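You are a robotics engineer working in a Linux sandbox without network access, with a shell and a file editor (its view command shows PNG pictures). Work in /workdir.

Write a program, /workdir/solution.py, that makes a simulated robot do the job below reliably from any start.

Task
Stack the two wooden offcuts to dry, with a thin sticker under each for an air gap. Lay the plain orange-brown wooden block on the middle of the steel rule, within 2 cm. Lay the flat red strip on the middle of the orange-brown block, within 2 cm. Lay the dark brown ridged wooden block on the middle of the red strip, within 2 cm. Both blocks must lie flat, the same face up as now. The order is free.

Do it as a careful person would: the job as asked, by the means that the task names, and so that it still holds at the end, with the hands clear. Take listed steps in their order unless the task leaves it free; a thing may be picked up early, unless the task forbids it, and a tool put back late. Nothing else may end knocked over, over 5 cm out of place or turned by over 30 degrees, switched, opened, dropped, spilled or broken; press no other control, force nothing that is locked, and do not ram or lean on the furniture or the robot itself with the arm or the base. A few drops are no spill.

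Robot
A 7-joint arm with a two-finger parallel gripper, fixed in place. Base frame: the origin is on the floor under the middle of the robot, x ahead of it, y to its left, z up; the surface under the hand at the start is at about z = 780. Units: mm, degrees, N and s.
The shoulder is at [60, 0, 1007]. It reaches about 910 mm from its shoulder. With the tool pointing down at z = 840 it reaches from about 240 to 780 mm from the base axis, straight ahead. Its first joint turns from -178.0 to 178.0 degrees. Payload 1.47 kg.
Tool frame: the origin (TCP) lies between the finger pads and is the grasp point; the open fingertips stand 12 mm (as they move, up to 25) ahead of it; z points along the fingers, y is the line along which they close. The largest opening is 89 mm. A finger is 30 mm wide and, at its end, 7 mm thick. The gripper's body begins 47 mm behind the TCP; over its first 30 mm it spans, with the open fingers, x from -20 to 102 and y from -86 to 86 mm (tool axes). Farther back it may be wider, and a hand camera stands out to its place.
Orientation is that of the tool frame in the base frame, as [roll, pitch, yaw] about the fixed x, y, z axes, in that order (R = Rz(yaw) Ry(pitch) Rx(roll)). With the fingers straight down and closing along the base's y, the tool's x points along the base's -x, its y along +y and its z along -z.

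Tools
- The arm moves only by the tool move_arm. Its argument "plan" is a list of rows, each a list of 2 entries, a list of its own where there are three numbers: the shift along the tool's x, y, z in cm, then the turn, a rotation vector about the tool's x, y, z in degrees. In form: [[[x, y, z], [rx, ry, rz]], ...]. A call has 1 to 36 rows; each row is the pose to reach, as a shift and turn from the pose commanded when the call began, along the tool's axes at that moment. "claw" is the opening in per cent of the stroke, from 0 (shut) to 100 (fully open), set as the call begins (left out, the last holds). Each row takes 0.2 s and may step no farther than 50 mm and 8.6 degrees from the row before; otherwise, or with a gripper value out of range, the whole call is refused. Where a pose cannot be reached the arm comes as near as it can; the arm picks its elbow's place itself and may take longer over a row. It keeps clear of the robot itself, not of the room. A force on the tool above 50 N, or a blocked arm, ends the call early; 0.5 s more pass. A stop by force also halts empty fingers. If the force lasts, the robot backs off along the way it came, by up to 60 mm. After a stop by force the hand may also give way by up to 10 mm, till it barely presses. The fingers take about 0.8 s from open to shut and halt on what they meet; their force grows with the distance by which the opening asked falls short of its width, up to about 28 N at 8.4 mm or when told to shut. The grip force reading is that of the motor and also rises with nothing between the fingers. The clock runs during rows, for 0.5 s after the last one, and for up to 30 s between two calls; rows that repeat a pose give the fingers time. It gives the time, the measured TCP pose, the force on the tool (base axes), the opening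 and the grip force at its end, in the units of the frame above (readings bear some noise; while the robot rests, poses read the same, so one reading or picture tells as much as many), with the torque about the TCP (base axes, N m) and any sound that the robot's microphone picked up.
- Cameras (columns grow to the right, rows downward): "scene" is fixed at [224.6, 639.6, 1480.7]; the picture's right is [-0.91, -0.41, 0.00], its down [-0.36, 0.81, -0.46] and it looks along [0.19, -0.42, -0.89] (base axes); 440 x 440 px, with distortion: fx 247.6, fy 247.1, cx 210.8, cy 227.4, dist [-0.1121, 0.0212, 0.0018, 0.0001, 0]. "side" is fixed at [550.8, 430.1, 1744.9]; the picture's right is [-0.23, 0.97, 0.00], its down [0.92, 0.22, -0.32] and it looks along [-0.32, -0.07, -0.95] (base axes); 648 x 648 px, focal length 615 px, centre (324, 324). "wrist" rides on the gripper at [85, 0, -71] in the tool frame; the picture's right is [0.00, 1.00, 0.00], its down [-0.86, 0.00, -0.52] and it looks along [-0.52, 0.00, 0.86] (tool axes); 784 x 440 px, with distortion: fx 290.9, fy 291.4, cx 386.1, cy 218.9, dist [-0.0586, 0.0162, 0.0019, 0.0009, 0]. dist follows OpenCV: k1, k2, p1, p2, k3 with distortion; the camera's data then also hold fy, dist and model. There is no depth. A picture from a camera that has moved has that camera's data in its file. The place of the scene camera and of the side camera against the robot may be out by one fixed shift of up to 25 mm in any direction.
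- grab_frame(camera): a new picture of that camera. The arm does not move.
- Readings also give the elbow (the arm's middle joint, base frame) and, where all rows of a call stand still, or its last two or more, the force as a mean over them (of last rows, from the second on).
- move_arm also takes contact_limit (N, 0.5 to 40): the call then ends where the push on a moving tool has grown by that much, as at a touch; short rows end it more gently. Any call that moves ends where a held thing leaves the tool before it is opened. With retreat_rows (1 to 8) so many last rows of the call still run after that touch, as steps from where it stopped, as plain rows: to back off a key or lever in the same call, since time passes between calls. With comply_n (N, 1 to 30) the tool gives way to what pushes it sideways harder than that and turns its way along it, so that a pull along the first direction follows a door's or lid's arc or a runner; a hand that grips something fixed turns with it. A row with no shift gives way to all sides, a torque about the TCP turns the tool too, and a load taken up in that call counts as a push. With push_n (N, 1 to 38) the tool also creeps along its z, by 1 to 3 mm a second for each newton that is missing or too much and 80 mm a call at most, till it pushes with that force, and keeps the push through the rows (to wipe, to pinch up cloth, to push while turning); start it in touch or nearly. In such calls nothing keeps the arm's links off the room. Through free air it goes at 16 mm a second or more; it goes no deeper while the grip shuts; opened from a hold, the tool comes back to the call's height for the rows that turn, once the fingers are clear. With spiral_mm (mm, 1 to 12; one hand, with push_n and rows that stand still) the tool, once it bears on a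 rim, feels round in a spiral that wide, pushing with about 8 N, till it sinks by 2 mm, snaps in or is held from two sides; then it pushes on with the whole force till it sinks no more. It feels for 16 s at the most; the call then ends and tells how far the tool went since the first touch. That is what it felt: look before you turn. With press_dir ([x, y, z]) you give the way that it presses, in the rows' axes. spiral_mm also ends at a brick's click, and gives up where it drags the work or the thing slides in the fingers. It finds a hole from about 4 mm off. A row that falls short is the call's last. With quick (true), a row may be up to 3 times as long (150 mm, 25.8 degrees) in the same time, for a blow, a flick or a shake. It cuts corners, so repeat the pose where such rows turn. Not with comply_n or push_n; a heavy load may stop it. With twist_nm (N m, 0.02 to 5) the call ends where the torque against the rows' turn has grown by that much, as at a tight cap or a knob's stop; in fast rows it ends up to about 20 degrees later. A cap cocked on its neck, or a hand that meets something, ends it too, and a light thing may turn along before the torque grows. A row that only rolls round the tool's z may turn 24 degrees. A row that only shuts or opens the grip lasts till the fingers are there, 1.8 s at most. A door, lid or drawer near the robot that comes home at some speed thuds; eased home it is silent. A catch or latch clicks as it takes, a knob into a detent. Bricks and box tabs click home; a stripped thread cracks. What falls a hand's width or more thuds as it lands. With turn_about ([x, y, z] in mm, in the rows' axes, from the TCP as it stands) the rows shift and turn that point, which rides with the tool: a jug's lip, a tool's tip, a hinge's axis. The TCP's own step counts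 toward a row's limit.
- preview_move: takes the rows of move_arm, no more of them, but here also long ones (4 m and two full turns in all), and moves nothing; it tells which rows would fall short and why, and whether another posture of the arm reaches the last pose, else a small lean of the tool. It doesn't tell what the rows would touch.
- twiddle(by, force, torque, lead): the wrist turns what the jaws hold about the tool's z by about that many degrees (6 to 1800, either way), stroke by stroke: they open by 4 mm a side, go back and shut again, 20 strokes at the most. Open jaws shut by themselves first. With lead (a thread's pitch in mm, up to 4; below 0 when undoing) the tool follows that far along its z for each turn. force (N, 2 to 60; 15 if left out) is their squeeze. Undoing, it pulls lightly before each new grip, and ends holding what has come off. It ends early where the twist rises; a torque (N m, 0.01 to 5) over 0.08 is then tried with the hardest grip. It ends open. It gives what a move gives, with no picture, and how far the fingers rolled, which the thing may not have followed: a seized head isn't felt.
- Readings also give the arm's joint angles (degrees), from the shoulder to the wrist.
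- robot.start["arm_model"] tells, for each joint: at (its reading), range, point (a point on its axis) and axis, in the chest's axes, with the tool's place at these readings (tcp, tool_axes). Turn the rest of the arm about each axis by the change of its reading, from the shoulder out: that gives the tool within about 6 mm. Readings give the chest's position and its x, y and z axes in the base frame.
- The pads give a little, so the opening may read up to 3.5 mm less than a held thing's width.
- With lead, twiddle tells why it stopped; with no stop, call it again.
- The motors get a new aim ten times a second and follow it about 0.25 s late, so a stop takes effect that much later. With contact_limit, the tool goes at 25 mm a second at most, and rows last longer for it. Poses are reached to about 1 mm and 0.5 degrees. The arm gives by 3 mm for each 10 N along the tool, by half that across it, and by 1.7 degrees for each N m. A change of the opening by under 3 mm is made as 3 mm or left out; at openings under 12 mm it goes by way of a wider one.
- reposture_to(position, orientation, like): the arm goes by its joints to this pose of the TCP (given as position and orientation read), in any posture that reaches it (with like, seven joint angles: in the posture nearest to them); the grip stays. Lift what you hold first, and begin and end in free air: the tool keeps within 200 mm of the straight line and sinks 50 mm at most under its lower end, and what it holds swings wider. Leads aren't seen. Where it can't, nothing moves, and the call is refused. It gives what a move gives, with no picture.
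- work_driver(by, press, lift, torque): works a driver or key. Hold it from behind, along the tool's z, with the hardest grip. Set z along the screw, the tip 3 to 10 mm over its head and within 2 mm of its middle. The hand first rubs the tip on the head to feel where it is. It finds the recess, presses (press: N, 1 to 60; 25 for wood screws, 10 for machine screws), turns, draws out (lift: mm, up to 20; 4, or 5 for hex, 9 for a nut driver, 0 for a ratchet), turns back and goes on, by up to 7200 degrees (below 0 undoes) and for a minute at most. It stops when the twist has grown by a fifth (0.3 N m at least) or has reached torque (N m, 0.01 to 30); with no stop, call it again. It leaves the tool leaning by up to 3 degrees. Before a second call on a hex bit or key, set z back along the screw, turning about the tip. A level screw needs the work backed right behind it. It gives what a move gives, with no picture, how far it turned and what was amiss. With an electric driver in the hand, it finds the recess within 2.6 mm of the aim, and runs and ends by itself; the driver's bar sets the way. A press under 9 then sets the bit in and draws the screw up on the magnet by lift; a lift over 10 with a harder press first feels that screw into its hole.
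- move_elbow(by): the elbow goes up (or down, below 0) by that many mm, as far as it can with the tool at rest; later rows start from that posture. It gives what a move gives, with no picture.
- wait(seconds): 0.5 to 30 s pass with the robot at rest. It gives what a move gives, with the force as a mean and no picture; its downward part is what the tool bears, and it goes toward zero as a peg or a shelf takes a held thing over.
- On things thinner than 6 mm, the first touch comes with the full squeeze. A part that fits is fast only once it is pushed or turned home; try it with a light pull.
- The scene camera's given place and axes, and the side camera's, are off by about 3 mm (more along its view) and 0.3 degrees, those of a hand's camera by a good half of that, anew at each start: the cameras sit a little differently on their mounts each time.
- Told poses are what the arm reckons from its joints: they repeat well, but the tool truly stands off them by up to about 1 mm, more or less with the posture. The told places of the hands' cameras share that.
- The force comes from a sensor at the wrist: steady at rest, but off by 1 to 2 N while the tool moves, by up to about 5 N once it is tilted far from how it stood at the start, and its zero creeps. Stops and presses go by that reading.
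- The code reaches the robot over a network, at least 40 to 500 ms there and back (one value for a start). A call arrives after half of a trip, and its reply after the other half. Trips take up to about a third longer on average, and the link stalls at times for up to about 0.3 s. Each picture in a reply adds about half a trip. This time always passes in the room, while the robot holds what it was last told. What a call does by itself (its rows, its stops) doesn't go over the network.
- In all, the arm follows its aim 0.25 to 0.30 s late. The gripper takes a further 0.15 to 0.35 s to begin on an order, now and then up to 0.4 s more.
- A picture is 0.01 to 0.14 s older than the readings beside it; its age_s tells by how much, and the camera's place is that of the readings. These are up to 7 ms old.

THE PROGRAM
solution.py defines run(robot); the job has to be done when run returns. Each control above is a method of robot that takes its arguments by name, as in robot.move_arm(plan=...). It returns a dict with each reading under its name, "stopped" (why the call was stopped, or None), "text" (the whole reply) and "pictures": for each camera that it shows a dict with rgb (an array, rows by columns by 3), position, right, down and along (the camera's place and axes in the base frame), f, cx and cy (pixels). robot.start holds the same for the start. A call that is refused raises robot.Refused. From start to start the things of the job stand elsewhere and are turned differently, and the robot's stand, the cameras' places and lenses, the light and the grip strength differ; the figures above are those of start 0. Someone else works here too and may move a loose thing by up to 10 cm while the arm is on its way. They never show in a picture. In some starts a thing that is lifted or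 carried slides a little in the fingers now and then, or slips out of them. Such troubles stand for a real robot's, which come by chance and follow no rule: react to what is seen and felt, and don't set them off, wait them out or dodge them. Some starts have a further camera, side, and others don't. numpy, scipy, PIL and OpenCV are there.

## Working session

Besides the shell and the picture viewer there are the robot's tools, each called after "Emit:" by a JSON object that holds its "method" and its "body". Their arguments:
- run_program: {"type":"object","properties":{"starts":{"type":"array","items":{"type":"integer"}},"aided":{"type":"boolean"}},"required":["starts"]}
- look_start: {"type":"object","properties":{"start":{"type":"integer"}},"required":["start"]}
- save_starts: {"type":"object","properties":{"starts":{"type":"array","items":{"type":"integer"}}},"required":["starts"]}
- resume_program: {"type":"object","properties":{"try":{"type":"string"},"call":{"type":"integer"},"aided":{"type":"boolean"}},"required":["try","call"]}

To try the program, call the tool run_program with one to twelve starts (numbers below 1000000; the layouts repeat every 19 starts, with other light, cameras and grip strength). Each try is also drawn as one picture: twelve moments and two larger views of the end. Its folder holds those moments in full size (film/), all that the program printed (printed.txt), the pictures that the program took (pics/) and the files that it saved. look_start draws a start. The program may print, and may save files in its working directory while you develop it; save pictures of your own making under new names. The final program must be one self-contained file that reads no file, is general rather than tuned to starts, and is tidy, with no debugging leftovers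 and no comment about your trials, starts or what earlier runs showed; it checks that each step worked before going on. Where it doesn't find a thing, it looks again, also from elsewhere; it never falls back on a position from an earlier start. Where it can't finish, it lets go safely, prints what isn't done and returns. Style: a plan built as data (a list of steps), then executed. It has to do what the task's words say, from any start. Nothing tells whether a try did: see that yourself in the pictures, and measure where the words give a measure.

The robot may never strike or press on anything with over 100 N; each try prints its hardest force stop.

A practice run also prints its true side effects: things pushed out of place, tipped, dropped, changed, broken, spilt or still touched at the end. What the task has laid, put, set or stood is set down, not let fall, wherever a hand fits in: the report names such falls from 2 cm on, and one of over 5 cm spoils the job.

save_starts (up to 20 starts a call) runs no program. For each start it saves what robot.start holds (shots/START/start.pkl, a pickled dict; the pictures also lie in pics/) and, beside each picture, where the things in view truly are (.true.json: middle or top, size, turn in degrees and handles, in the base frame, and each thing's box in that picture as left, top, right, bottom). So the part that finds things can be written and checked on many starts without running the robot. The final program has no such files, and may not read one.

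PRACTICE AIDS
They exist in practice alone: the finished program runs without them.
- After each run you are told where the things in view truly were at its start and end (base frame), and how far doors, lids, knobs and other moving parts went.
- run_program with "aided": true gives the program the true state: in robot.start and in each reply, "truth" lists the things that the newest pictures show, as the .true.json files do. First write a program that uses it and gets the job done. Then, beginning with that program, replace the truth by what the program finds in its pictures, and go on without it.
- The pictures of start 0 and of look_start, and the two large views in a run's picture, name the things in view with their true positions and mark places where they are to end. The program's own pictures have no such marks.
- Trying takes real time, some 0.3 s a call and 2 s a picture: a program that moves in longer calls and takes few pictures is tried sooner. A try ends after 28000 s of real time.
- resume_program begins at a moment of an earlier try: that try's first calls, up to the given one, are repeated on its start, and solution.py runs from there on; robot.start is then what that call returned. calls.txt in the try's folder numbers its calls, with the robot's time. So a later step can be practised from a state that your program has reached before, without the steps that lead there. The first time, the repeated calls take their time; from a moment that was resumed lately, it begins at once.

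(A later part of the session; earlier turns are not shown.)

```bash
cd /workdir && cat src/e_job.py; cat tmp/shim.py; cat tmp/t_drop.py; cat tmp/res.py
```

```text
# ---------------------------------------------------------------- the job

# A thing is to lie on another, crosswise to a third, this far along from the middle.
Layer = namedtuple("Layer", "thing on across along", defaults=(0.0,))

STACK = [Layer(BLOCK, on=RULE, across=RULE),
         Layer(STRIP, on=BLOCK, across=RULE),
         Layer(RIDGED, on=STRIP, across=STRIP)]

ATTEMPTS = 16
TOLERANCES = (7.0, 10.0, 13.0)   # for a layer after its first, second and later set-downs
FINAL_TOLERANCE = 16.0


class Unfinished(Exception):
    """A step that cannot be done."""


class Job:
    """The steps of the plan, and the moves that they are made of."""

    def __init__(self, robot):
        self.arm, self.bench = Arm(robot), Bench()
        self.start_azimuth = azimuth(self.arm.pose[:3, 3])
        self.held = None        # the thing in the fingers
        self.grip = None        # its pose in the tool frame
        self.bias = None        # what turns the camera's idea of that pose into the true one
        self.origin = None      # where the hand took it
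        self.misses = 0         # grasps that failed since the last good one

    # ---- looking

    def survey(self, things=THINGS):
        """Sweep the bench from above until each of these things has been seen in full."""
        best = {thing: Sighting(None) for thing in things}
        views = [(turn, reach, lean) for reach, lean in ((470, 25), (540, 40))
                 for turn in (0, 40, -40, 80, -80)]
        for turn, reach, lean in views:
            wanted = [thing for thing in things
                      if best[thing].support < 0.68 or best[thing].shown < 0.9 or not best[thing].whole]
            if not wanted or (lean > 25 and all(found.support > SEEN for found in best.values())):
                break
            heading = self.start_azimuth + turn
            try:
                self.rise_clear()
                self.arm.unfold(hand_at(SHOULDER + reach * direction(heading) + 93 * UP, heading, lean))
            except self.arm.robot.Refused:
                continue
            view = self.arm.look()
            middle = view.on_plane(np.array([view.centre - (0, 70)]), BENCH_Z)[0]
            for thing in wanted:
                sightings = Finder(view, thing).search(BENCH_Z, middle, 700 if thing.colour else 400)
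                best[thing] = max([best[thing]] + [s for s in sightings if s.shown > 0.35], key=merit)
        missing = [thing.name for thing in things if best[thing].support < 0.45]
        if missing:
            raise Unfinished("could not find the " + " or the ".join(missing))
        self.bench.poses.update({thing: found.pose for thing, found in best.items()})

    def safe_height(self):
        return max([BENCH_Z + 35] + [thing.top(pose) for thing, pose in self.bench.poses.items()]) + 45

    def rise_clear(self):
        if self.arm.pose[2, 3] < self.safe_height() - 3:
            self.arm.rise(self.safe_height() - self.arm.pose[2, 3])

    def look_over(self, thing, farther=0.0, turn=0.0):
        """A view from above a thing; the long rule lies across the picture."""
        pose = self.bench.poses[thing]
        distance, heading = (190, heading_of(pose) + 90) if thing is RULE else (80, heading_of(pose))
        place = np.append(pose[:2, 3], thing.top(pose))
        place += farther / 4 * direction(outward(heading + turn, place))
        self.arm.travel(viewpoint(place, heading + turn, distance + farther), self.safe_height())
        return self.arm.look()

    def sees_well(self, view, thing, radius=150.0):
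        """Whether a view shows all of a thing that is not under another."""
        found = self.bench.see(view, thing, radius=radius)
        return bool(found and (found.whole or self.bench.lying_on(thing)))

    def locate(self, thing):
        """Find a thing from close by; if it is not there, from higher up, aslant, and all over."""
        for sweep in (False, True):
            if sweep:
                self.survey([thing])
            for farther, turn in ((0, 0), (180, 0), (60, 55), (60, -55)):
                if self.sees_well(self.look_over(thing, farther, turn), thing, 150 + farther):
                    if farther > 100:
                        self.bench.see(self.look_over(thing), thing)
                    return
        raise Setback("could not see the " + thing.name)

    def inspect(self, things):
        """Look at these things from over the rule, the topmost first, and at what lies by."""
        view = self.look_over(RULE)
        for thing in sorted(THINGS, key=lambda other: -self.bench.poses[other][2, 3]):
            if thing not in things:
                self.bench.see(view, thing, radius=0)
            elif not self.sees_well(view, thing):
                self.locate(thing)

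    def middle_of(self, layer):
        """The point on its support where a layer's middle belongs."""
        return carried(self.bench.poses[layer.on], (layer.along, 0, layer.on.height))

    def in_place(self, layer, tolerance):
        return self.bench.lies_on(layer.thing, layer.on, self.middle_of(layer), tolerance)

    def goal_of(self, layer, grip):
        """The layer's pose at rest, turned so that the hand's camera stays on the outer side."""
        middle = self.middle_of(layer)
        across = heading_of(self.bench.poses[layer.across]) + 90
        radial, now = azimuth(middle), heading_of(self.arm.pose)

        def effort(pose):
            heading = heading_of(pose @ np.linalg.inv(grip))
            off = wrap(heading - radial)
            return abs(radial + off - (radial + wrap(now - radial))) + 1000 * (abs(off) > 115)

        return min((frame(middle, yaw=across + turn) for turn in (0, 180)), key=effort)

    # ---- handling

    def pick(self, thing):
        """Take a thing by its width, after a last look at it from just above."""
        arm, bench = self.arm, self.bench
        grasp = bench.choose_grasp(thing, favourite=(0, 20, -20)[self.misses % 3])
        if grasp.room < 2 and thing.thin and tilt_of(bench.poses[thing]) < 4:
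            self.slide_free(thing)
            raise Setback("there was no room for the fingers beside the " + thing.name)
        before = bench.poses[thing]
        normal = before[:3, 2]
        arm.grip(grasp.opening)
        arm.travel(shifted(grasp.hand, 46 * normal), self.safe_height())
        if thing.thin and arm.feel(shifted(grasp.hand, 22 * normal), 0) > 4:
            raise Setback("the fingers met something over the " + thing.name)
        found = bench.see(arm.look(), thing)
        after = bench.poses[thing]
        if not found or apart(before, after) > 8 or abs(wrap(heading_of(after) - heading_of(before), 180)) > 6:
            raise Setback("the " + thing.name + " was no longer where it had been")
        hand = shifted(grasp.hand, after[:3, 3] - before[:3, 3])
        arm.move([shifted(hand, ((arm.pose[:3, 3] - hand[:3, 3]) @ normal) * normal)])
        self.misses += 1
        slack = 13 if thing.thin else 3
        if arm.feel(hand, slack) > slack:
            raise Setback("the fingers met something beside the " + thing.name)
        arm.grip(0)
        if not arm.holds(thing):
            arm.grip(max(grasp.opening, arm.opening + 6))
            raise Setback("the fingers missed the " + thing.name)

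        grip = np.linalg.inv(arm.pose) @ after
        _, pitch, yaw = Rotation.from_matrix(grip[:3, :3]).as_euler("xyz", degrees=True)
        self.grip = frame(grip[:3, 3] * (1, 0, 1), 180, pitch, 180 * round(yaw / 180))
        self.held, self.origin, self.bias, self.misses = thing, arm.pose, np.eye(4), 0
        seen = self.see_held(arm.look())
        if seen is not None:
            self.bias = self.grip @ np.linalg.inv(seen)
        bench.poses[thing] = arm.pose @ self.grip

    def see_held(self, view):
        """The held thing's pose in the tool frame as the camera has it, or None."""
        finder, guess = Finder(view, self.held), self.arm.pose @ np.linalg.inv(self.bias) @ self.grip
        found = max((finder.fit(shifted(guess, -sag * UP), IN_THE_FINGERS, reaches=(20, 14, 10, 7, 5, 3))
                     for sag in np.arange(0, self.held.height, 10)), key=lambda s: s.support)
        return np.linalg.inv(self.arm.pose) @ found.pose if found.support > 0.55 else None

    def convey(self, poses, support):
        """Take the held thing through these poses, then look at it and at its support."""
        arm, thing = self.arm, self.held
        arm.move([pose @ np.linalg.inv(self.grip) for pose in poses], step=36)
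        if not arm.holds(thing):
            raise Setback(f"the {thing.name} slipped out")
        view = arm.look()
        seen = self.see_held(view)
        if seen is not None:
            self.grip = self.bias @ seen
        pose = self.bench.poses[thing] = arm.pose @ self.grip
        if not thing.thin and self.grip[2, 3] - thing.height > tip_reach(thing.width) - 9:
            raise Setback(f"the {thing.name} slid down to the fingertips")
        if apart(pose, self.bench.poses[support]) < (20 if support is RULE else 130):
            self.bench.see(view, support, in_hand=[(thing, pose)])

    def carry(self, layer):
        """Bring the held thing over its place, with a look after the lift and before each climb."""
        thing, bench = layer.thing, self.bench
        route = bench.plan_route(thing, self.grip, self.goal_of(layer, self.grip))
        bottoms = [thing.bottom(pose) for pose in route]
        stops = [i for i in range(1, len(route)) if i == 1 or bottoms[i] > bottoms[i - 1] + 3]
        for first, last in zip([0] + stops, stops + [len(route)]):
            self.convey(route[first:last], layer.on)
        for _ in range(3):
            now, over = bench.poses[thing], self.goal_of(layer, self.grip)
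            if apart(now, over) < 2:
                break
            over[2, 3] = max(over[2, 3] + CROSS_GAP, bottoms[-1])
            self.convey([shifted(now, max(0.0, over[2, 3] - now[2, 3]) * UP), over], layer.on)

    def set_down(self):
        """Lower the held thing until it rests on something, then let go and rise."""
        arm, thing = self.arm, self.held
        for level in (self.bench.level_under(thing, arm.pose @ self.grip), BENCH_Z):
            drop = thing.bottom(arm.pose @ self.grip) - level
            arm.feel(shifted(arm.pose, -(drop + 7) * UP), 11)
            if not arm.holds(thing):
                raise Setback(f"the {thing.name} slipped out")
            if arm.stopped:
                self.let_go()
                return
        raise Setback(f"nothing was felt under the {thing.name}")

    def let_go(self):
        """Open the fingers round what they held, note where that must lie now, and rise."""
        thing, self.held = self.held, None
        pose = self.arm.pose @ self.grip
        self.bench.poses[thing] = frame((*pose[:2, 3], self.bench.level_under(thing, pose)),
                                        yaw=heading_of(pose))
        if self.arm.holds(thing):
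            self.arm.grip(thing.width + 12)
        self.free_hand()

    def free_hand(self):
        """Get the hand empty, open and clear; what it still holds is set down where there is room."""
        arm, thing = self.arm, self.held
        if thing and arm.holds(thing):
            pose = arm.pose @ self.grip
            tall = [pair for pair in self.bench.others(thing) if pair[0].top(pair[1]) > BENCH_Z + 10]
            crowded = any(gap(thing.footprint(pose), other.footprint(place)) < 5 for other, place in tall)
            if (crowded and pose[2, 3] > self.bench.level_under(thing, pose) + 20) or pose[2, 3] < BENCH_Z - 4:
                arm.travel(shifted(self.origin, CARRY_GAP * UP), arm.pose[2, 3] + CROSS_GAP)
            self.set_down()
        elif thing:
            self.let_go()
        self.rise_clear()
        if arm.opening < Arm.STROKE - 4:
            arm.grip(Arm.STROKE)

    def slide_free(self, thing):
        """Draw a flat thing with the fingertips to where the fingers have room beside it."""
        arm, bench = self.arm, self.bench
        pose, rule = bench.poses[thing], bench.rule_frame()
        obstacles = bench.obstacles_round(thing)
        tall = [(other, place) for other, place in obstacles if not other.thin]

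        def worth(way):
            passing = bench.room([carried(shifted(pose, way * part), thing.corners) for part in (0.3, 0.6)], tall)
            end = shifted(pose, way)
            reach = box((-15, 15), (-thing.width / 2 - 22, thing.width / 2 + 22), (-6, 0))
            behind = carried(np.linalg.inv(rule), end[:3, 3])[1]
            return (min(bench.room([carried(end, reach)], obstacles), 10) + 3 * min(passing, 3)
                    + min(behind, 0) - np.linalg.norm(way) / 20)

        way = max((length * direction(heading_of(pose) + turn)
                   for length in (30, 50, 70, 90) for turn in range(0, 360, 30)), key=worth)
        top = carried(pose, (0, 0, thing.height))
        hand = hand_at(top + tip_reach(0) * UP, outward(heading_of(pose), top))
        arm.grip(0)
        arm.travel(shifted(hand, 40 * UP), self.safe_height())
        if arm.feel(shifted(hand, -6 * UP), 10) < 10 and arm.stopped:
            arm.move([shifted(arm.pose, way)], step=5, push_n=4)
            bench.poses[thing] = shifted(pose, way)
        self.rise_clear()

    # ---- the steps

    def lay(self, layer):
        """Lay a thing in its place, again if need be, until a look shows it there."""
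        thing, laid = layer.thing, 0
        for _ in range(ATTEMPTS):
            try:
                self.free_hand()
                if apart(self.bench.poses[thing], frame(self.middle_of(layer))) < 40:
                    self.inspect([thing, layer.on])
                    if self.in_place(layer, TOLERANCES[min(max(laid - 1, 0), 2)]):
                        return
                self.locate(thing)
                self.pick(thing)
                self.carry(layer)
                self.set_down()
                laid += 1
            except Setback as why:
                print(f"Trying again: {why}.")
        raise Unfinished(f"the {thing.name} would not come to lie on the {layer.on.name}")

    def set_aside(self, thing):
        """Lay a thing on the rule beside its middle, on the side with more room."""
        def worth(layer):
            spot = frame(self.middle_of(layer), yaw=heading_of(self.bench.poses[RULE]) + 90)
            others = [pair for pair in self.bench.others(thing) if pair[0] is not RULE]
            room = self.bench.room([carried(shifted(spot, -3 * UP), thing.corners)], others)
            return min(room, 35) + apart(spot, self.bench.poses[STRIP]) / 100

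        self.lay(max((Layer(thing, RULE, RULE, along) for along in (-130, 130)), key=worth))

    def make_room(self):
        """Measure the rule, and set aside what lies where the stack and the fingers will go."""
        self.inspect([RULE])
        site = carried(self.bench.poses[RULE], box((-55, 55), (-55, 55), (-2, 0)))
        for thing in (RIDGED, STRIP):
            if self.bench.room([site], [(thing, self.bench.poses[thing])]) < 8:
                self.set_aside(thing)

    def check_stack(self):
        """Look at the whole stack once more, and build it anew from a layer that has shifted."""
        for last_look in (False, True):
            self.inspect([RULE, STRIP, RIDGED])
            faults = [i for i, layer in enumerate(STACK) if not self.in_place(layer, FINAL_TOLERANCE)]
            if not faults:
                return
            if last_look:
                raise Unfinished(f"the {STACK[faults[0]].thing.name} is not in its place")
            for layer in reversed(STACK[faults[0] + 1:]):
                self.set_aside(layer.thing)
            for layer in STACK[faults[0]:]:
                self.lay(layer)


def build_plan():
    """The steps in their order: what each is to bring about, the method, and its arguments."""
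    return ([("find the things", Job.survey, ()),
             ("make room at the middle of the rule", Job.make_room, ())]
            + [(f"lay the {layer.thing.name} on the {layer.on.name}", Job.lay, (layer,)) for layer in STACK]
            + [("check the stack", Job.check_stack, ())])


def run(robot):
    job, plan = Job(robot), build_plan()
    for number, (_, method, arguments) in enumerate(plan):
        try:
            method(job, *arguments)
        except (Unfinished, Setback, robot.Refused) as why:
            print(f"Stopped: {why}. Not done: " + "; ".join(aim for aim, _, _ in plan[number:]) + ".")
            with contextlib.suppress(Setback, robot.Refused):
                job.free_hand()
            return
    print("The stack is built.")


# ================= development shim
import pickle, traceback, time
_LOG = open('log.txt', 'w')
def log(*a): print(*a, file=_LOG, flush=True)
def ps(p): return '%s h%.1f t%.1f' % (p[:3, 3].round(1).tolist(), heading_of(p), tilt_of(p))
_NM = {'wooden block': BLOCK, 'tag stand': RIDGED, 'insulation strip': STRIP, 'steel rule': RULE}
class Spy:
    def __init__(s, r): s.r = r; s.start = s.last = r.start; s.Refused = r.Refused; s.n = 0; s.truth = {}
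    def __getattr__(s, name):
        def call(**k):
            rep = getattr(s.r, name)(**k)
            for t in rep.get('truth', []):
                if t['name'] in _NM:
                    o = s.truth.get(t['name'])
                    if o is None or np.abs(np.array(o['centre']) - t['centre']).max() > 1 or o['yaw'] != t['yaw']: log('      truth', t['name'], t['centre'], t['yaw'], t['tilt'])
                    s.truth[t['name']] = t
            if name == 'grab_frame':
                log('   snap', s.n)
                pickle.dump(dict(tag='x', pic=rep['pictures']['wrist'], truth=dict(s.truth), position=s.last['position'], orientation=s.last['orientation'], width=s.last['width']), open('g%03d.pkl' % s.n, 'wb')); s.n += 1
            else:
                s.last = rep
                log('   ', rep['t'], name[:4], len(k.get('plan', [])), {a: round(b, 1) for a, b in k.items() if a in ('claw', 'contact_limit', 'push_n')}, rep['position'], np.round(rep['orientation']).astype(int).tolist(), 'w', rep['width'], 'Fz', rep['wrist_force'][2], (rep['stopped'] or '')[:50], 'SHORT' if 'out of reach' in rep['text'] else '')
            return rep
        return call
def _wrap(cls, name, show):
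    f = getattr(cls, name)
    def g(self, *a, **k):
        if not show: log(name, *[getattr(x, 'name', getattr(getattr(x, 'thing', 0), 'name', x)) for x in (a[0] if a and isinstance(a[0], list) else a)])
        t = time.process_time()
        try: r = f(self, *a, **k)
        except Exception as e:
            if not show: log('!!', name, repr(e))
            raise
        if show: log('  ', name, show(self, a, r), '(%.1fs)' % (time.process_time() - t))
        return r
    setattr(cls, name, g)
for _n in 'survey locate inspect pick carry set_down let_go slide_free lay set_aside check_stack'.split(): _wrap(Job, _n, None)
_wrap(Bench, 'see', lambda s, a, r: a[1].name + (' %s sup %.2f sh %.2f %s' % (ps(s.poses[a[1]]), r.support, r.shown, r.whole) if r else ' NONE'))
_wrap(Bench, 'choose_grasp', lambda s, a, r: '%s open %s room %.1f' % (ps(r.hand), r.opening, r.room))
_wrap(Bench, 'plan_route', lambda s, a, r: ' '.join('%d,%d,%d' % tuple(carried(np.linalg.inv(s.rule_frame()), p[:3, 3])) for p in r[::2]))
_wrap(Job, 'see_held', lambda s, a, r: 'NONE' if r is None else ps(r) + ' -> ' + ps(s.bias @ r))
_run = run
def run(robot):
    try: (globals().get('test') or _run)(Spy(robot))
    except Exception: log(traceback.format_exc()); print(traceback.format_exc()[-600:])

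def drop(job, thing, x, y, yaw, moving):
    for _ in range(6):
        try:
            job.free_hand(); job.locate(thing); job.pick(thing)
            rule = job.bench.rule_frame()
            opts = [rule @ frame((x, y, 0), yaw=yaw + k) for k in (0, 180)]
            goal = min(opts, key=lambda p: abs(wrap(heading_of(p @ np.linalg.inv(job.grip)) - azimuth(p[:3, 3]))))
            route = job.bench.plan_route(thing, job.grip, goal)
            job.arm.move([p @ np.linalg.inv(job.grip) for p in route])
            if moving:
                job.arm._run(between(job.arm.pose, shifted(job.arm.pose, -np.sign(x) * 50 * rule[:3, 0]), 22), claw=(thing.width + 6) / .89)
            else:
                job.arm.grip(thing.width + 6)
            job.let_go()
            job.arm.look()
            t = [v for k, v in job.arm.robot.truth.items() if _NM[k] is thing][0]
            log('DROP', thing.name, x, y, yaw, moving, '->', carried(np.linalg.inv(rule), t['centre']).round().tolist(), 'yaw', round(wrap(t['yaw'] - heading_of(rule), 180)), 'tilt', t['tilt'])
            return
        except Setback as e: log('drop setback', e)

def test(robot):
    job = Job(robot); job.survey(); job.make_room(); job.lay(STACK[0])
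    k = int(robot.start['position'][0]) 
    rng = np.random.default_rng(k)
    for n in range(SCEN_N):
        x, y, yaw, moving = scenario(rng, n)
        drop(job, STRIP, x, y, yaw, moving)
        try: job.lay(STACK[1]); log('RECOVERED')
        except Unfinished as e: log('FAILED', e); return
SCEN_N = 5
def scenario(rng, n):
    return [(52, 0, 90, 0), (42, 5, 90, 0), (35, 0, 85, 0), (int(rng.uniform(38, 60)), 0, 90, 1), (130, int(rng.uniform(-5, 30)), int(rng.uniform(-15, 15)), 0)][(n + int(rng.integers(0, 1))) % 5]
"""final errors of aided runs from their logs"""
import sys,glob,re,numpy as np
for d in sorted(glob.glob('runs/%s_*'%sys.argv[1]),key=lambda x:int(x.split('start')[1])):
    L=open(d+'/log.txt').read(); T={}
    for m in re.finditer(r'truth (.*?) (\[.*?\]) (\S+) (\S+)',L): T[m[1]]=np.array(eval(m[2]))
    o=['steel rule','wooden block','insulation strip','tag stand']
    print(d[5:],[round(float(np.linalg.norm((T[a]-T[b])[:2])),1) for a,b in zip(o,o[1:])] if len(T)==4 else '', 'picks',L.count('\npick '),'locates',L.count('\nlocate '),'surveys',L.count('repo'),'heldNONE',L.count('see_held NONE'),'SHORT',L.count('SHORT'),[x[3:90] for x in L.split('\n') if x.startswith('!!')])
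```

```bash
cd /workdir && ls runs | tail -20; sed -n 1,400p runs/009_start2/log.txt | cut -c1-190 | sed -n 60,260p; cat tmp/dbg.py
```

```text
005_start13
005_start14
005_start2
005_start3
005_start5
005_start6
005_start7
005_start8
005_start9
006_start14
007_start0
007_start4
008_start1
008_start11
008_start15
008_start3
008_start4
008_start9
009_start1
009_start2
let_go
    57.8 move 1 {'claw': 80.9} [252.5, 486.5, 807.0] [180, 0, 40] w 72.5 Fz 0.1  
    59.5 move 4 {} [251.9, 485.7, 862.3] [180, 0, 40] w 72.5 Fz -0.1  
    61.2 move 1 {'claw': 100.0} [251.9, 485.7, 862.2] [180, 0, 40] w 88.8 Fz -0.2  
inspect orange-brown block steel rule
    63.4 move 6 {} [252.8, 486.7, 972.0] [-180, 0, 40] w 88.8 Fz 0.1  
   snap 9
   see orange-brown block [254.6, 489.5, 782.0] h40.4 t0.0 sup 1.00 sh 1.00 True (0.0s)
   see steel rule [253.0, 486.6, 780.0] h130.4 t0.0 sup 1.00 sh 0.86 True (0.0s)
   see red strip NONE (0.0s)
   see dark ridged block [484.4, 390.6, 780.0] h44.7 t0.0 sup 0.72 sh 0.51 False (0.1s)
locate red strip
    68.0 move 14 {} [620.2, 291.4, 863.3] [-180, 0, 45] w 88.8 Fz -0.1  
   snap 10
   see red strip [617.4, 291.4, 780.0] h44.8 t0.0 sup 1.00 sh 1.00 True (0.0s)
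pick red strip
   choose_grasp [617.4, 291.4, 798.7] h44.8 t0.0 open 46.0 room 97.0 (0.2s)
    70.7 move 1 {'claw': 51.7} [620.3, 291.2, 863.1] [-180, 0, 45] w 46.0 Fz 0.0  
    72.5 move 4 {} [617.2, 291.7, 845.1] [180, 0, 45] w 46.0 Fz -0.2  
    76.0 move 13 {'contact_limit': 3.0} [617.0, 291.7, 820.3] [180, 0, 45] w 46.0 Fz 0.3  
   snap 11
   see red strip [616.8, 290.6, 780.0] h44.8 t0.0 sup 1.00 sh 1.00 True (0.0s)
    78.2 move 2 {} [616.8, 290.5, 820.3] [-180, 0, 45] w 46.0 Fz 0.2  
    81.6 move 13 {'contact_limit': 3.0} [617.5, 290.6, 803.1] [-180, 0, 45] w 46.0 Fz 0.3 stopped in row 13: the force on the tool changed b 
    83.9 move 1 {'claw': 0.0} [618.0, 290.7, 804.7] [-180, 0, 45] w 30.0 Fz 2.7  
   snap 12
   see_held [1.7, -1.1, 21.5] h-0.0 t0.1 -> [1.7, -1.1, 21.5] h-0.0 t0.1 (0.0s)
   plan_route 385,149,28 364,112,28 343,74,28 322,37,28 301,0,42 260,0,42 218,0,42 176,0,42 135,0,42 93,0,49 51,0,49 (1.0s)
      truth insulation strip [287.0, 448.0, 830.0] 41.0 0
    91.1 move 22 {} [287.3, 448.6, 853.3] [-180, 0, 40] w 30.0 Fz -0.1  
      truth insulation strip [286.0, 449.0, 783.0] 41.0 0
    92.6 move 1 {'claw': 40.4} [287.4, 448.4, 853.3] [-180, 0, 40] w 36.0 Fz 0.1  
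let_go
    94.0 move 2 {} [287.3, 448.4, 861.8] [-180, 0, 40] w 36.0 Fz 0.0  
    95.7 move 1 {'claw': 100.0} [287.5, 448.5, 862.0] [-180, 0, 40] w 88.8 Fz 0.0  
   snap 13
DROP red strip 52 0 90 0 -> [50.0, 1.0, 3.0] yaw -89 tilt 0
lay red strip
locate red strip
    98.2 move 4 {} [286.6, 448.1, 865.3] [180, 0, 40] w 88.8 Fz -0.6  
   snap 14
   see red strip [286.4, 450.6, 782.0] h41.1 t0.0 sup 1.00 sh 1.00 True (0.0s)
pick red strip
   choose_grasp [248.7, 417.8, 800.7] h41.1 t0.0 open 46.0 room -17.8 (0.2s)
slide_free red strip
    101.4 move 1 {'claw': 0.0} [286.6, 448.1, 865.3] [180, 0, 40] w 0.0 Fz -0.5  
    103.2 move 4 {} [286.5, 450.8, 849.4] [180, 0, 41] w 0.0 Fz 0.0  
    107.4 move 18 {'contact_limit': 3.0} [286.6, 450.6, 808.6] [-180, 0, 41] w 0.0 Fz 0.3 stopped in row 17: the force on the tool changed b 
      truth insulation strip [347.0, 462.0, 782.0] 42.0 1
    111.6 move 16 {'push_n': 4} [355.1, 464.0, 807.8] [-180, 0, 41] w 0.0 Fz 3.3  
    113.3 move 4 {} [354.7, 464.1, 860.7] [-180, 0, 41] w 0.0 Fz -0.2  
!! pick Setback('there was no room for the fingers beside the red strip')
    115.5 move 1 {'claw': 100.0} [354.6, 464.2, 860.5] [-180, 0, 41] w 88.8 Fz -0.1  
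locate red strip
    117.2 move 4 {} [355.1, 463.3, 865.8] [180, 0, 41] w 88.8 Fz -0.1  
   snap 15
   see red strip [347.2, 464.1, 780.0] h41.5 t0.0 sup 1.00 sh 1.00 True (0.0s)
pick red strip
   choose_grasp [365.9, 480.7, 798.7] h41.5 t0.0 open 46.0 room 8.8 (0.2s)
    120.1 move 1 {'claw': 51.7} [355.1, 463.2, 865.8] [180, 0, 41] w 46.4 Fz -0.1  
    122.0 move 4 {} [365.7, 481.3, 844.5] [-180, 0, 42] w 46.4 Fz -0.3  
    125.6 move 13 {'contact_limit': 3.0} [366.0, 480.7, 820.1] [-180, 0, 42] w 46.4 Fz -0.2  
   snap 16
   see red strip [344.8, 461.6, 780.0] h41.5 t0.0 sup 1.00 sh 1.00 True (0.0s)
    127.7 move 2 {} [363.9, 478.9, 820.6] [180, 0, 42] w 46.4 Fz 0.2  
    131.2 move 13 {'contact_limit': 3.0} [363.3, 477.8, 803.0] [-180, 0, 42] w 46.4 Fz 0.6 stopped in row 13: the force on the tool changed b 
    133.0 move 1 {'claw': 0.0} [363.4, 478.1, 804.7] [180, 0, 42] w 30.0 Fz 2.8  
   snap 17
   see_held [-22.0, -1.0, 20.8] h-0.0 t0.3 -> [-22.0, -1.0, 20.8] h-0.0 t0.3 (0.0s)
carry red strip
   plan_route 78,53,49 52,36,49 25,19,49 -1,3,49 (0.2s)
      truth insulation strip [347.0, 462.0, 830.0] 42.0 1
    135.4 move 3 {} [363.5, 477.3, 852.0] [180, 0, 42] w 30.0 Fz -0.6  
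   snap 18
   see_held [-20.5, -1.2, 20.0] h-0.0 t0.7 -> [-23.5, -0.3, 23.8] h-0.0 t0.6 (0.1s)
   see orange-brown block [253.4, 490.9, 782.0] h41.2 t0.0 sup 0.84 sh 0.40 False (0.1s)
      truth insulation strip [255.0, 490.0, 831.0] 41.0 1
    138.7 move 7 {} [272.5, 504.7, 853.7] [180, -1, 40] w 30.0 Fz -0.3  
   snap 19
   see_held [-21.3, -1.1, 21.0] h-0.0 t1.1 -> [-24.2, -0.1, 24.8] h-0.0 t0.9 (0.0s)
   see orange-brown block [254.7, 489.3, 782.0] h40.4 t0.0 sup 0.98 sh 0.55 False (0.0s)
set_down
      truth insulation strip [256.0, 491.0, 819.0] 41.0 1
    142.4 move 12 {'contact_limit': 3.0} [272.6, 505.4, 841.2] [180, -1, 40] w 30.0 Fz 0.0 stopped in row 10: the force on the tool changed b 
let_go
      truth insulation strip [256.0, 491.0, 818.0] 40.0 0
    144.0 move 1 {'claw': 47.2} [272.5, 505.4, 841.2] [180, -1, 40] w 42.0 Fz -0.5  
    145.5 move 3 {} [272.8, 505.3, 865.3] [180, -1, 40] w 42.0 Fz -0.1  
    147.5 move 1 {'claw': 100.0} [272.5, 505.1, 865.0] [180, -1, 40] w 88.3 Fz 0.0  
inspect red strip orange-brown block
    149.6 move 6 {} [253.3, 485.9, 972.5] [-180, 0, 40] w 88.3 Fz -0.2  
   snap 20
   see red strip [255.9, 492.7, 817.0] h40.3 t0.0 sup 1.00 sh 1.00 True (0.0s)
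   see orange-brown block [254.6, 489.3, 782.0] h40.5 t0.0 sup 1.00 sh 0.75 True (0.0s)
   see steel rule [252.9, 486.7, 780.0] h130.5 t0.0 sup 1.00 sh 0.86 True (0.1s)
   see dark ridged block [484.2, 390.9, 780.0] h44.8 t0.0 sup 0.82 sh 0.51 False (0.1s)
RECOVERED
locate red strip
    152.5 move 5 {} [256.1, 493.1, 899.3] [180, 0, 40] w 88.3 Fz 0.1  
   snap 21
   see red strip [255.4, 492.1, 817.0] h40.2 t0.0 sup 1.00 sh 1.00 True (0.0s)
pick red strip
   choose_grasp [255.4, 492.1, 835.7] h40.2 t0.0 open 46.0 room 100.0 (0.0s)
    155.0 move 1 {'claw': 51.7} [256.1, 493.1, 899.5] [180, 0, 40] w 46.4 Fz 0.1  
    156.8 move 4 {} [255.9, 492.3, 881.5] [180, 0, 40] w 46.4 Fz -0.3  
    160.3 move 13 {'contact_limit': 3.0} [255.1, 492.1, 857.8] [180, 0, 40] w 46.4 Fz -0.2  
   snap 22
   see red strip [254.7, 491.1, 817.0] h40.2 t0.0 sup 1.00 sh 1.00 True (0.0s)
    162.5 move 2 {} [255.0, 490.6, 858.1] [180, 0, 40] w 46.4 Fz -0.2  
      truth wooden block [254.0, 487.0, 799.0] -49.0 0
    166.0 move 13 {'contact_limit': 3.0} [254.3, 491.4, 839.4] [180, 0, 40] w 46.4 Fz 0.3 stopped in row 13: the force on the tool changed b 
      truth wooden block [254.0, 487.0, 799.0] -50.0 0
    167.8 move 1 {'claw': 0.0} [254.4, 491.8, 841.3] [180, 0, 40] w 30.0 Fz 2.4  
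   snap 23
   see_held [1.7, -0.8, 22.5] h-0.0 t0.0 -> [1.7, -0.8, 22.5] h-0.0 t0.0 (0.0s)
   plan_route -2,4,49 19,4,49 41,4,49 (0.1s)
      truth insulation strip [285.0, 457.0, 828.0] 41.0 0
    170.8 move 6 {} [284.2, 457.1, 851.4] [180, 0, 41] w 30.0 Fz -0.3  
      truth insulation strip [294.0, 447.0, 783.0] 51.0 180
    172.4 move 1 {'claw': 40.4} [284.0, 457.2, 851.4] [180, 0, 41] w 36.0 Fz -0.2  
let_go
    173.7 move 2 {} [284.2, 457.3, 862.3] [180, 0, 41] w 36.0 Fz -0.4  
    176.1 move 1 {'claw': 100.0} [284.3, 457.4, 862.4] [180, 0, 41] w 88.8 Fz -0.3  
   snap 24
DROP red strip 42 5 90 0 -> [57.0, 6.0, 3.0] yaw -79 tilt 180
lay red strip
locate red strip
    178.6 move 4 {} [284.1, 457.3, 864.4] [180, 0, 41] w 88.8 Fz -0.4  
   snap 25
   see red strip [294.3, 448.6, 782.0] h50.5 t0.0 sup 1.00 sh 1.00 True (0.0s)
pick red strip
   choose_grasp [262.5, 410.0, 800.7] h50.5 t0.0 open 46.0 room -17.2 (0.1s)
slide_free red strip
    181.8 move 1 {'claw': 0.0} [283.8, 457.5, 864.3] [-180, 0, 41] w 0.0 Fz -0.5  
    183.7 move 5 {} [293.9, 448.2, 849.8] [180, 0, 50] w 0.0 Fz -0.2  
    188.0 move 18 {'contact_limit': 3.0} [294.4, 448.6, 808.6] [180, 0, 51] w 0.0 Fz 0.5 stopped in row 17: the force on the tool changed b 
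      truth insulation strip [355.0, 438.0, 782.0] 52.0 179
    192.2 move 16 {'push_n': 4} [364.0, 436.7, 808.0] [-180, 0, 51] w 0.0 Fz 2.7  
    193.9 move 4 {} [363.3, 437.1, 860.4] [-180, 0, 51] w 0.0 Fz -0.3  
!! pick Setback('there was no room for the fingers beside the red strip')
    196.3 move 1 {'claw': 100.0} [363.2, 437.1, 860.5] [-180, 0, 51] w 88.8 Fz -0.3  
locate red strip
    198.0 move 4 {} [363.3, 437.0, 864.9] [-180, 0, 51] w 88.8 Fz -0.1  
   snap 26
   see red strip [354.4, 439.5, 780.0] h51.4 t0.0 sup 1.00 sh 1.00 True (0.0s)
pick red strip
   choose_grasp [354.4, 439.5, 798.7] h51.4 t0.0 open 46.0 room 5.3 (0.2s)
    200.7 move 1 {'claw': 51.7} [363.2, 436.9, 864.8] [-180, 0, 51] w 46.0 Fz -0.1  
    202.4 move 4 {} [354.6, 439.0, 844.4] [180, 0, 51] w 46.0 Fz -0.5  
    206.0 move 13 {'contact_limit': 3.0} [354.4, 439.7, 821.0] [180, 0, 52] w 46.0 Fz 0.0  
   snap 27
   see red strip [352.9, 437.2, 780.0] h51.5 t0.0 sup 1.00 sh 1.00 True (0.0s)
    208.1 move 2 {} [353.5, 437.2, 821.3] [-180, 0, 52] w 46.0 Fz -0.5  
    211.5 move 13 {'contact_limit': 3.0} [352.4, 437.7, 803.2] [-180, 0, 51] w 46.0 Fz 0.4 stopped in row 13: the force on the tool changed b 
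      truth insulation strip [354.0, 439.0, 783.0] 51.0 179
    213.3 move 1 {'claw': 0.0} [352.8, 438.0, 804.6] [-180, 0, 51] w 30.0 Fz 2.5  
   snap 28
   see_held [3.3, -0.8, 20.3] h0.0 t0.5 -> [3.3, -0.8, 20.3] h0.0 t0.5 (0.0s)
carry red strip
   plan_route 101,43,28 67,30,49 33,16,49 0,2,49 (0.2s)
      truth insulation strip [354.0, 439.0, 809.0] 51.0 179
    215.6 move 2 {} [353.3, 437.6, 830.9] [-180, 0, 51] w 30.0 Fz -0.5  
   snap 29
   see_held [2.7, -1.4, 20.1] h0.0 t1.0 -> [-1.2, -0.6, 24.4] h0.0 t0.5 (0.0s)
   see orange-brown block [250.1, 489.7, 782.0] h40.2 t0.0 sup 0.80 sh 0.70 True (0.0s)
      truth insulation strip [257.0, 491.0, 832.0] 40.0 179
    218.7 move 7 {} [255.3, 490.1, 854.1] [-180, 0, 40] w 30.0 Fz -0.4  
   snap 30
   see_held [2.3, -0.6, 21.3] h-0.0 t0.7 -> [-1.6, 0.2, 25.6] h-0.0 t0.2 (0.0s)
   see orange-brown block [252.3, 487.2, 782.0] h40.1 t0.0 sup 0.80 sh 0.64 False (0.0s)
      truth insulation strip [254.0, 489.0, 833.0] 40.0 179
    221.1 move 3 {} [252.8, 487.8, 854.9] [-180, 0, 40] w 30.0 Fz -0.2  
   snap 31
   see_held [3.3, -0.9, 20.8] h-0.0 t1.1 -> [-0.5, -0.1, 25.2] h-0.0 t0.6 (0.0s)
   see orange-brown block [252.4, 487.1, 782.0] h40.4 t0.0 sup 0.94 sh 0.66 False (0.0s)
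set_down
      truth insulation strip [255.0, 489.0, 819.0] 40.0 179
    224.8 move 12 {'contact_limit': 3.0} [253.1, 488.1, 841.2] [-180, 0, 40] w 30.0 Fz 0.3 stopped in row 10: the force on the tool changed b 
let_go
    226.3 move 1 {'claw': 47.2} [253.1, 488.1, 841.2] [-180, 0, 40] w 42.0 Fz -0.3  
    227.9 move 3 {} [252.9, 488.0, 864.7] [-180, 0, 40] w 42.0 Fz -0.6  
    229.8 move 1 {'claw': 100.0} [252.9, 488.1, 864.5] [-180, 0, 40] w 88.8 Fz -0.6  
inspect red strip orange-brown block
    232.0 move 6 {} [252.9, 485.9, 973.1] [-180, 0, 40] w 88.8 Fz -0.3  
   snap 32
   see red strip [255.0, 491.6, 817.0] h40.2 t0.0 sup 1.00 sh 1.00 True (0.0s)
   see orange-brown block [254.6, 489.3, 782.0] h40.5 t0.0 sup 0.89 sh 0.84 True (0.0s)
   see steel rule [252.9, 486.8, 780.0] h130.5 t0.0 sup 1.00 sh 0.86 True (0.1s)
   see dark ridged block [484.1, 391.0, 780.0] h44.7 t0.0 sup 0.82 sh 0.51 False (0.1s)
RECOVERED
locate red strip
    234.9 move 5 {} [255.4, 491.7, 899.4] [-180, 0, 40] w 88.8 Fz -0.3  
   snap 33
   see red strip [254.5, 490.6, 817.0] h40.3 t0.0 sup 1.00 sh 1.00 True (0.0s)
pick red strip
   choose_grasp [254.5, 490.6, 835.7] h40.3 t0.0 open 46.0 room 100.0 (0.0s)
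    237.5 move 1 {'claw': 51.7} [255.4, 491.7, 899.5] [-180, 0, 40] w 46.0 Fz -0.2  
    239.2 move 4 {} [254.5, 491.6, 881.4] [180, 0, 40] w 46.0 Fz -0.2  
    242.8 move 13 {'contact_limit': 3.0} [253.7, 490.2, 858.0] [180, 0, 40] w 46.0 Fz -0.1  
   snap 34
   see red strip [254.0, 490.0, 817.0] h40.2 t0.0 sup 1.00 sh 1.00 True (0.0s)
import sys; sys.path.insert(0,'tmp')
exec(open('tmp/ev.py').read().split("if __name__")[0])
def dbg(file,th,hide=True,zoom=None,pose=None):
    g=next(frames('runs/*_'+file)); v,W=mk(g); f=Finder(v,th,hiders(th,W) if hide else [])
    s=f.fit(W[th] if pose is None else pose,ON_A_PLANE); pose=s.pose
    scale = v.focal[0] / np.linalg.norm(pose[:3, 3] - v.eye)
    pts,ac,tg,w,sh=f._match_edges(pose,np.ceil(2 * (1.2 + 0.8 * scale)) / 2)[:5]
    px=v.project(carried(pose,pts)); lo=np.maximum(px.min(0)-25,0).astype(int); hi=np.minimum(px.max(0)+25,[784,440]).astype(int)
    im=g['pic']['rgb'][lo[1]:hi[1],lo[0]:hi[0],::-1]; z=min(760/im.shape[1],480/im.shape[0])
    im=cv2.resize(im,None,fx=z,fy=z,interpolation=cv2.INTER_CUBIC)
    for p,t,x in zip(px,tg,w):
        cv2.circle(im,tuple(np.int32((p-lo+.5)*z)),2,(0,int(255*min(1,2*x)),int(255*(1-min(1,2*x)))),-1)
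    out=np.zeros((480,760,3),np.uint8); out[:im.shape[0],:im.shape[1]]=im[:480,:760]
    cv2.putText(out,'%s %.2f'%(file,s.support),(5,20),0,.7,(0,255,255),2)
    return out
if __name__=='__main__':
    from mont import mont
    T={'r':RULE,'b':BLOCK,'s':STRIP,'g':RIDGED}
    mont([dbg('start%s/g%03d.pkl'%(a.split(':')[0],int(a.split(':')[1])),T[a.split(':')[2]]) for a in sys.argv[1:]],2,760,'tmp/a.png')
```

```bash
cd /workdir && grep -n "truth wooden\|DROP\|RECOV\|NONE\|^pick\|^!!\|^survey" runs/009_start2/log.txt | cut -c1-150; sed -n 260,400p runs/009_start2/log.txt | cut -c1-170
```

```text
1:survey
2:      truth wooden block [20.0, 697.0, 797.0] 45.0 0
13:   see red strip NONE (0.0s)
20:pick orange-brown block
23:      truth wooden block [33.0, 621.0, 797.0] 45.0 0
25:      truth wooden block [37.0, 603.0, 797.0] 45.0 0
28:!! pick Setback('the orange-brown block was no longer where it had been')
35:pick orange-brown block
48:      truth wooden block [35.0, 602.0, 835.0] 45.0 0
52:      truth wooden block [254.0, 487.0, 835.0] -50.0 0
56:   see steel rule NONE (1.7s)
58:      truth wooden block [254.0, 487.0, 799.0] -50.0 0
69:   see red strip NONE (0.0s)
75:pick red strip
96:DROP red strip 52 0 90 0 -> [50.0, 1.0, 3.0] yaw -89 tilt 0
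102:pick red strip
111:!! pick Setback('there was no room for the fingers beside the red strip')
117:pick red strip
156:RECOVERED
161:pick red strip
169:      truth wooden block [254.0, 487.0, 799.0] -49.0 0
171:      truth wooden block [254.0, 487.0, 799.0] -50.0 0
184:DROP red strip 42 5 90 0 -> [57.0, 6.0, 3.0] yaw -79 tilt 180
190:pick red strip
199:!! pick Setback('there was no room for the fingers beside the red strip')
205:pick red strip
249:RECOVERED
254:pick red strip
263:      truth wooden block [258.0, 482.0, 799.0] -50.0 0
277:DROP red strip 35 0 85 0 -> [36.0, -0.0, 38.0] yaw 86 tilt 180
282:   see orange-brown block NONE (1.2s)
286:   see orange-brown block NONE (1.2s)
289:   see orange-brown block NONE (1.7s)
292:   see orange-brown block NONE (1.4s)
295:   see orange-brown block NONE (1.5s)
296:survey orange-brown block
315:   see orange-brown block NONE (1.4s)
318:   see orange-brown block NONE (1.8s)
321:   see orange-brown block NONE (1.5s)
324:   see orange-brown block NONE (1.3s)
325:!! locate Setback('could not see the orange-brown block')
326:!! inspect Setback('could not see the orange-brown block')
338:pick red strip
347:      truth wooden block [262.0, 477.0, 799.0] -50.0 0
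382:RECOVERED
387:pick red strip
396:      truth wooden block [257.0, 484.0, 799.0] -50.0 0
409:DROP red strip 39 0 90 1 -> [31.0, 0.0, 38.0] yaw -89 tilt 180
422:pick red strip
431:      truth wooden block [261.0, 479.0, 799.0] -49.0 0
467:RECOVERED
472:pick red strip
481:      truth wooden block [266.0, 474.0, 799.0] -50.0 0
495:DROP red strip 130 16 1 0 -> [129.0, 14.0, 3.0] yaw 2 tilt 180
501:pick red strip
510:!! pick Setback('there was no room for the fingers beside the red strip')
516:pick red strip
559:RECOVERED
   see red strip [254.0, 490.0, 817.0] h40.2 t0.0 sup 1.00 sh 1.00 True (0.0s)
    244.9 move 2 {} [254.9, 489.6, 857.9] [-180, 0, 40] w 46.0 Fz -0.2  
    248.5 move 13 {'contact_limit': 3.0} [254.1, 490.3, 839.6] [180, 0, 40] w 46.0 Fz 0.4 stopped in row 13: the force on the tool changed b 
      truth wooden block [258.0, 482.0, 799.0] -50.0 0
      truth insulation strip [254.0, 491.0, 818.0] 40.0 180
    250.8 move 1 {'claw': 0.0} [253.9, 490.9, 841.2] [-180, 0, 40] w 30.0 Fz 2.9  
   snap 35
   see_held [0.8, -0.5, 22.6] h-0.0 t0.2 -> [0.8, -0.5, 22.6] h-0.0 t0.2 (0.0s)
   plan_route -2,2,49 16,1,49 35,0,49 (0.1s)
      truth insulation strip [276.0, 459.0, 829.0] 36.0 180
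    253.8 move 6 {} [276.5, 459.8, 851.9] [180, 0, 36] w 30.0 Fz -0.5  
      truth insulation strip [276.0, 459.0, 818.0] 36.0 180
    255.3 move 1 {'claw': 40.4} [276.3, 459.9, 851.9] [180, 0, 36] w 36.0 Fz -0.2  
let_go
    256.7 move 2 {} [275.8, 459.4, 861.9] [180, 0, 36] w 36.0 Fz -0.3  
    258.6 move 1 {'claw': 100.0} [275.8, 459.5, 861.8] [180, 0, 36] w 88.8 Fz -0.2  
   snap 36
DROP red strip 35 0 85 0 -> [36.0, -0.0, 38.0] yaw 86 tilt 180
lay red strip
inspect red strip orange-brown block
    261.5 move 6 {} [253.8, 487.4, 972.1] [180, 0, 40] w 88.8 Fz -0.4  
   snap 37
   see orange-brown block NONE (1.2s)
locate orange-brown block
    265.4 move 5 {} [254.3, 489.0, 896.5] [-180, 0, 41] w 88.8 Fz -0.1  
   snap 38
   see orange-brown block NONE (1.2s)
    269.9 move 8 {} [288.7, 519.2, 1077.4] [-180, 0, 40] w 88.8 Fz -0.2  
   snap 39
   see orange-brown block NONE (1.7s)
    275.5 move 11 {} [253.7, 504.7, 956.7] [180, 0, 96] w 88.8 Fz 0.0  
   snap 40
   see orange-brown block NONE (1.4s)
    282.4 move 19 {} [269.4, 485.1, 956.9] [180, 0, -14] w 88.8 Fz 0.0  
   snap 41
   see orange-brown block NONE (1.5s)
survey orange-brown block
    287.7 repo 0 {} [291.0, 409.3, 1100.0] [-180, -25, 61] w 88.8 Fz -0.4  
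   snap 42
    291.8 repo 0 {} [-24.8, 462.4, 1099.7] [180, -25, 100] w 88.8 Fz -0.1  
   snap 43
    296.7 repo 0 {} [499.6, 166.5, 1099.6] [180, -25, 20] w 88.8 Fz -0.2  
   snap 44
    300.6 repo 0 {} [502.4, -156.2, 1100.1] [-180, -25, -20] w 88.8 Fz -0.6  
   snap 45
    304.3 repo 0 {} [323.9, 472.2, 1100.1] [-180, -40, 61] w 88.8 Fz -0.3  
   snap 46
    308.3 repo 0 {} [-39.7, 531.6, 1100.2] [-180, -40, 100] w 88.8 Fz -0.4  
   snap 47
    312.7 repo 0 {} [565.7, 189.6, 1100.1] [-180, -40, 20] w 88.8 Fz -0.2  
   snap 48
    316.3 repo 0 {} [568.7, -179.4, 1100.1] [-180, -40, -20] w 88.8 Fz -0.5  
   snap 49
    323.6 move 22 {} [257.7, 480.0, 891.2] [180, 0, 40] w 88.8 Fz 0.1  
   snap 50
   see orange-brown block NONE (1.4s)
    329.1 move 8 {} [294.3, 510.7, 1074.5] [180, 0, 40] w 88.8 Fz -0.5  
   snap 51
   see orange-brown block NONE (1.8s)
    334.7 move 11 {} [259.0, 497.9, 955.0] [-180, 0, 95] w 88.8 Fz -0.2  
   snap 52
   see orange-brown block NONE (1.5s)
    341.7 move 19 {} [273.3, 478.4, 955.4] [-180, 0, -15] w 88.8 Fz -0.3  
   snap 53
   see orange-brown block NONE (1.3s)
!! locate Setback('could not see the orange-brown block')
!! inspect Setback('could not see the orange-brown block')
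inspect red strip orange-brown block
    347.0 move 11 {} [253.8, 487.1, 972.5] [-180, 0, 40] w 88.8 Fz -0.2  
   snap 54
   see red strip [276.5, 460.3, 815.0] h35.8 t0.0 sup 1.00 sh 1.00 True (0.4s)
   see steel rule [252.9, 486.7, 780.0] h130.5 t0.0 sup 0.92 sh 0.92 True (0.0s)
   see orange-brown block [258.3, 484.4, 782.0] h40.1 t0.0 sup 0.95 sh 0.70 True (0.0s)
   see dark ridged block [484.0, 391.1, 780.0] h45.1 t0.0 sup 0.79 sh 0.52 False (0.1s)
locate red strip
    350.4 move 6 {} [275.9, 459.0, 897.6] [180, 0, 36] w 88.8 Fz -0.3  
   snap 55
   see red strip [274.9, 460.1, 817.0] h35.8 t0.0 sup 1.00 sh 1.00 True (0.0s)
pick red strip
   choose_grasp [274.9, 460.1, 835.7] h35.8 t0.0 open 46.0 room 100.0 (0.0s)
    353.0 move 1 {'claw': 51.7} [275.9, 459.2, 897.8] [180, 0, 36] w 46.4 Fz -0.4  
    354.8 move 4 {} [275.3, 460.2, 881.1] [180, 0, 36] w 46.4 Fz -0.4  
    358.4 move 13 {'contact_limit': 3.0} [274.6, 460.7, 857.6] [180, 0, 36] w 46.4 Fz -0.3  
   snap 56
   see red strip [275.4, 460.2, 817.0] h35.8 t0.0 sup 1.00 sh 1.00 True (0.0s)
    360.5 move 2 {} [275.1, 459.8, 857.8] [180, 0, 36] w 46.4 Fz -0.2  
    364.1 move 13 {'contact_limit': 3.0} [275.6, 460.4, 839.5] [-180, 0, 35] w 46.4 Fz 0.2 stopped in row 13: the force on the tool changed b 
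      truth wooden block [262.0, 477.0, 799.0] -50.0 0
    365.8 move 1 {'claw': 0.0} [275.9, 460.6, 841.1] [-180, 0, 35] w 30.0 Fz 2.4  
   snap 57
   see_held [0.6, -1.2, 22.4] h0.0 t0.3 -> [0.6, -1.2, 22.4] h0.0 t0.3 (0.0s)
carry red strip
   plan_route 34,0,49 5,2,49 (0.1s)
      truth insulation strip [275.0, 460.0, 828.0] 36.0 180
    368.1 move 2 {} [275.5, 459.9, 851.4] [-180, 0, 36] w 30.0 Fz -0.4  
   snap 58
   see_held [1.3, -1.3, 22.1] h0.0 t0.0 -> [0.1, -0.1, 23.8] h0.0 t0.3 (0.0s)
   see orange-brown block [261.7, 480.3, 782.0] h39.9 t0.0 sup 0.96 sh 0.51 False (0.1s)
      truth insulation strip [258.0, 484.0, 830.0] 41.0 180
    370.4 move 3 {} [258.5, 484.3, 852.7] [-180, 0, 40] w 30.0 Fz -0.5  
   snap 59
   see_held [1.1, -0.9, 21.8] h0.0 t0.2 -> [-0.1, 0.3, 23.5] h0.0 t0.1 (0.1s)
   see orange-brown block [262.5, 479.3, 782.0] h39.7 t0.0 sup 1.00 sh 0.62 False (0.0s)
      truth insulation strip [262.0, 479.0, 830.0] 41.0 179
    372.9 move 3 {} [262.3, 479.8, 852.9] [180, 0, 41] w 30.0 Fz -0.2  
   snap 60
   see_held [1.3, -0.9, 22.0] h0.0 t0.2 -> [0.1, 0.3, 23.7] h-0.0 t0.1 (0.0s)
   see orange-brown block [262.5, 479.4, 782.0] h39.9 t0.0 sup 1.00 sh 0.65 False (0.0s)
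set_down
      truth insulation strip [262.0, 480.0, 818.0] 41.0 179
    376.4 move 12 {'contact_limit': 3.0} [262.3, 480.1, 841.2] [180, 0, 41] w 30.0 Fz 0.1 stopped in row 9: the force on the tool changed by 
let_go
    377.9 move 1 {'claw': 47.2} [262.3, 480.1, 841.2] [180, 0, 41] w 42.0 Fz -0.4  
    379.5 move 3 {} [262.4, 480.0, 865.3] [180, 0, 41] w 42.0 Fz -0.3  
    381.5 move 1 {'claw': 100.0} [262.4, 479.9, 865.1] [180, 0, 41] w 88.8 Fz -0.4  
inspect red strip orange-brown block
    383.6 move 6 {} [252.7, 485.8, 972.3] [-180, 0, 40] w 88.3 Fz -0.4  
   snap 61
   see red strip [262.6, 481.8, 817.0] h40.5 t0.0 sup 1.00 sh 1.00 True (0.0s)
   see orange-brown block [262.6, 479.6, 782.0] h39.9 t0.0 sup 0.89 sh 0.83 True (0.1s)
   see steel rule [252.8, 486.6, 780.0] h130.5 t0.0 sup 1.00 sh 0.86 True (0.1s)
   see dark ridged block [484.4, 390.6, 780.0] h44.7 t0.0 sup 0.74 sh 0.51 False (0.1s)
RECOVERED
locate red strip
    386.6 move 5 {} [262.6, 482.3, 899.5] [-180, 0, 40] w 88.8 Fz -0.1  
   snap 62
   see red strip [261.9, 481.2, 817.0] h40.5 t0.0 sup 1.00 sh 1.00 True (0.0s)
pick red strip
   choose_grasp [261.9, 481.2, 835.7] h40.5 t0.0 open 46.0 room 100.0 (0.0s)
    389.2 move 1 {'claw': 51.7} [262.7, 482.4, 899.7] [-180, 0, 40] w 45.6 Fz -0.2  
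    391.0 move 4 {} [261.6, 481.3, 881.8] [-180, 0, 40] w 45.6 Fz -0.5  
    394.5 move 13 {'contact_limit': 3.0} [261.8, 481.1, 857.1] [-180, 0, 40] w 45.6 Fz -0.1  
   snap 63
   see red strip [261.1, 480.2, 817.0] h40.5 t0.0 sup 1.00 sh 1.00 True (0.0s)
    396.7 move 2 {} [261.7, 480.0, 857.6] [180, 0, 40] w 45.6 Fz -0.3  
    400.2 move 13 {'contact_limit': 3.0} [261.4, 480.3, 839.7] [-180, 0, 40] w 45.6 Fz 0.5 stopped in row 13: the force on the tool changed b 
      truth wooden block [257.0, 484.0, 799.0] -50.0 0
    401.9 move 1 {'claw': 0.0} [261.4, 480.3, 841.4] [-180, 0, 40] w 30.0 Fz 2.0  
   snap 64
   see_held [1.3, -1.1, 22.5] h-0.0 t0.2 -> [1.3, -1.1, 22.5] h-0.0 t0.2 (0.0s)
   plan_route 10,2,49 24,1,49 39,0,49 (0.1s)
```

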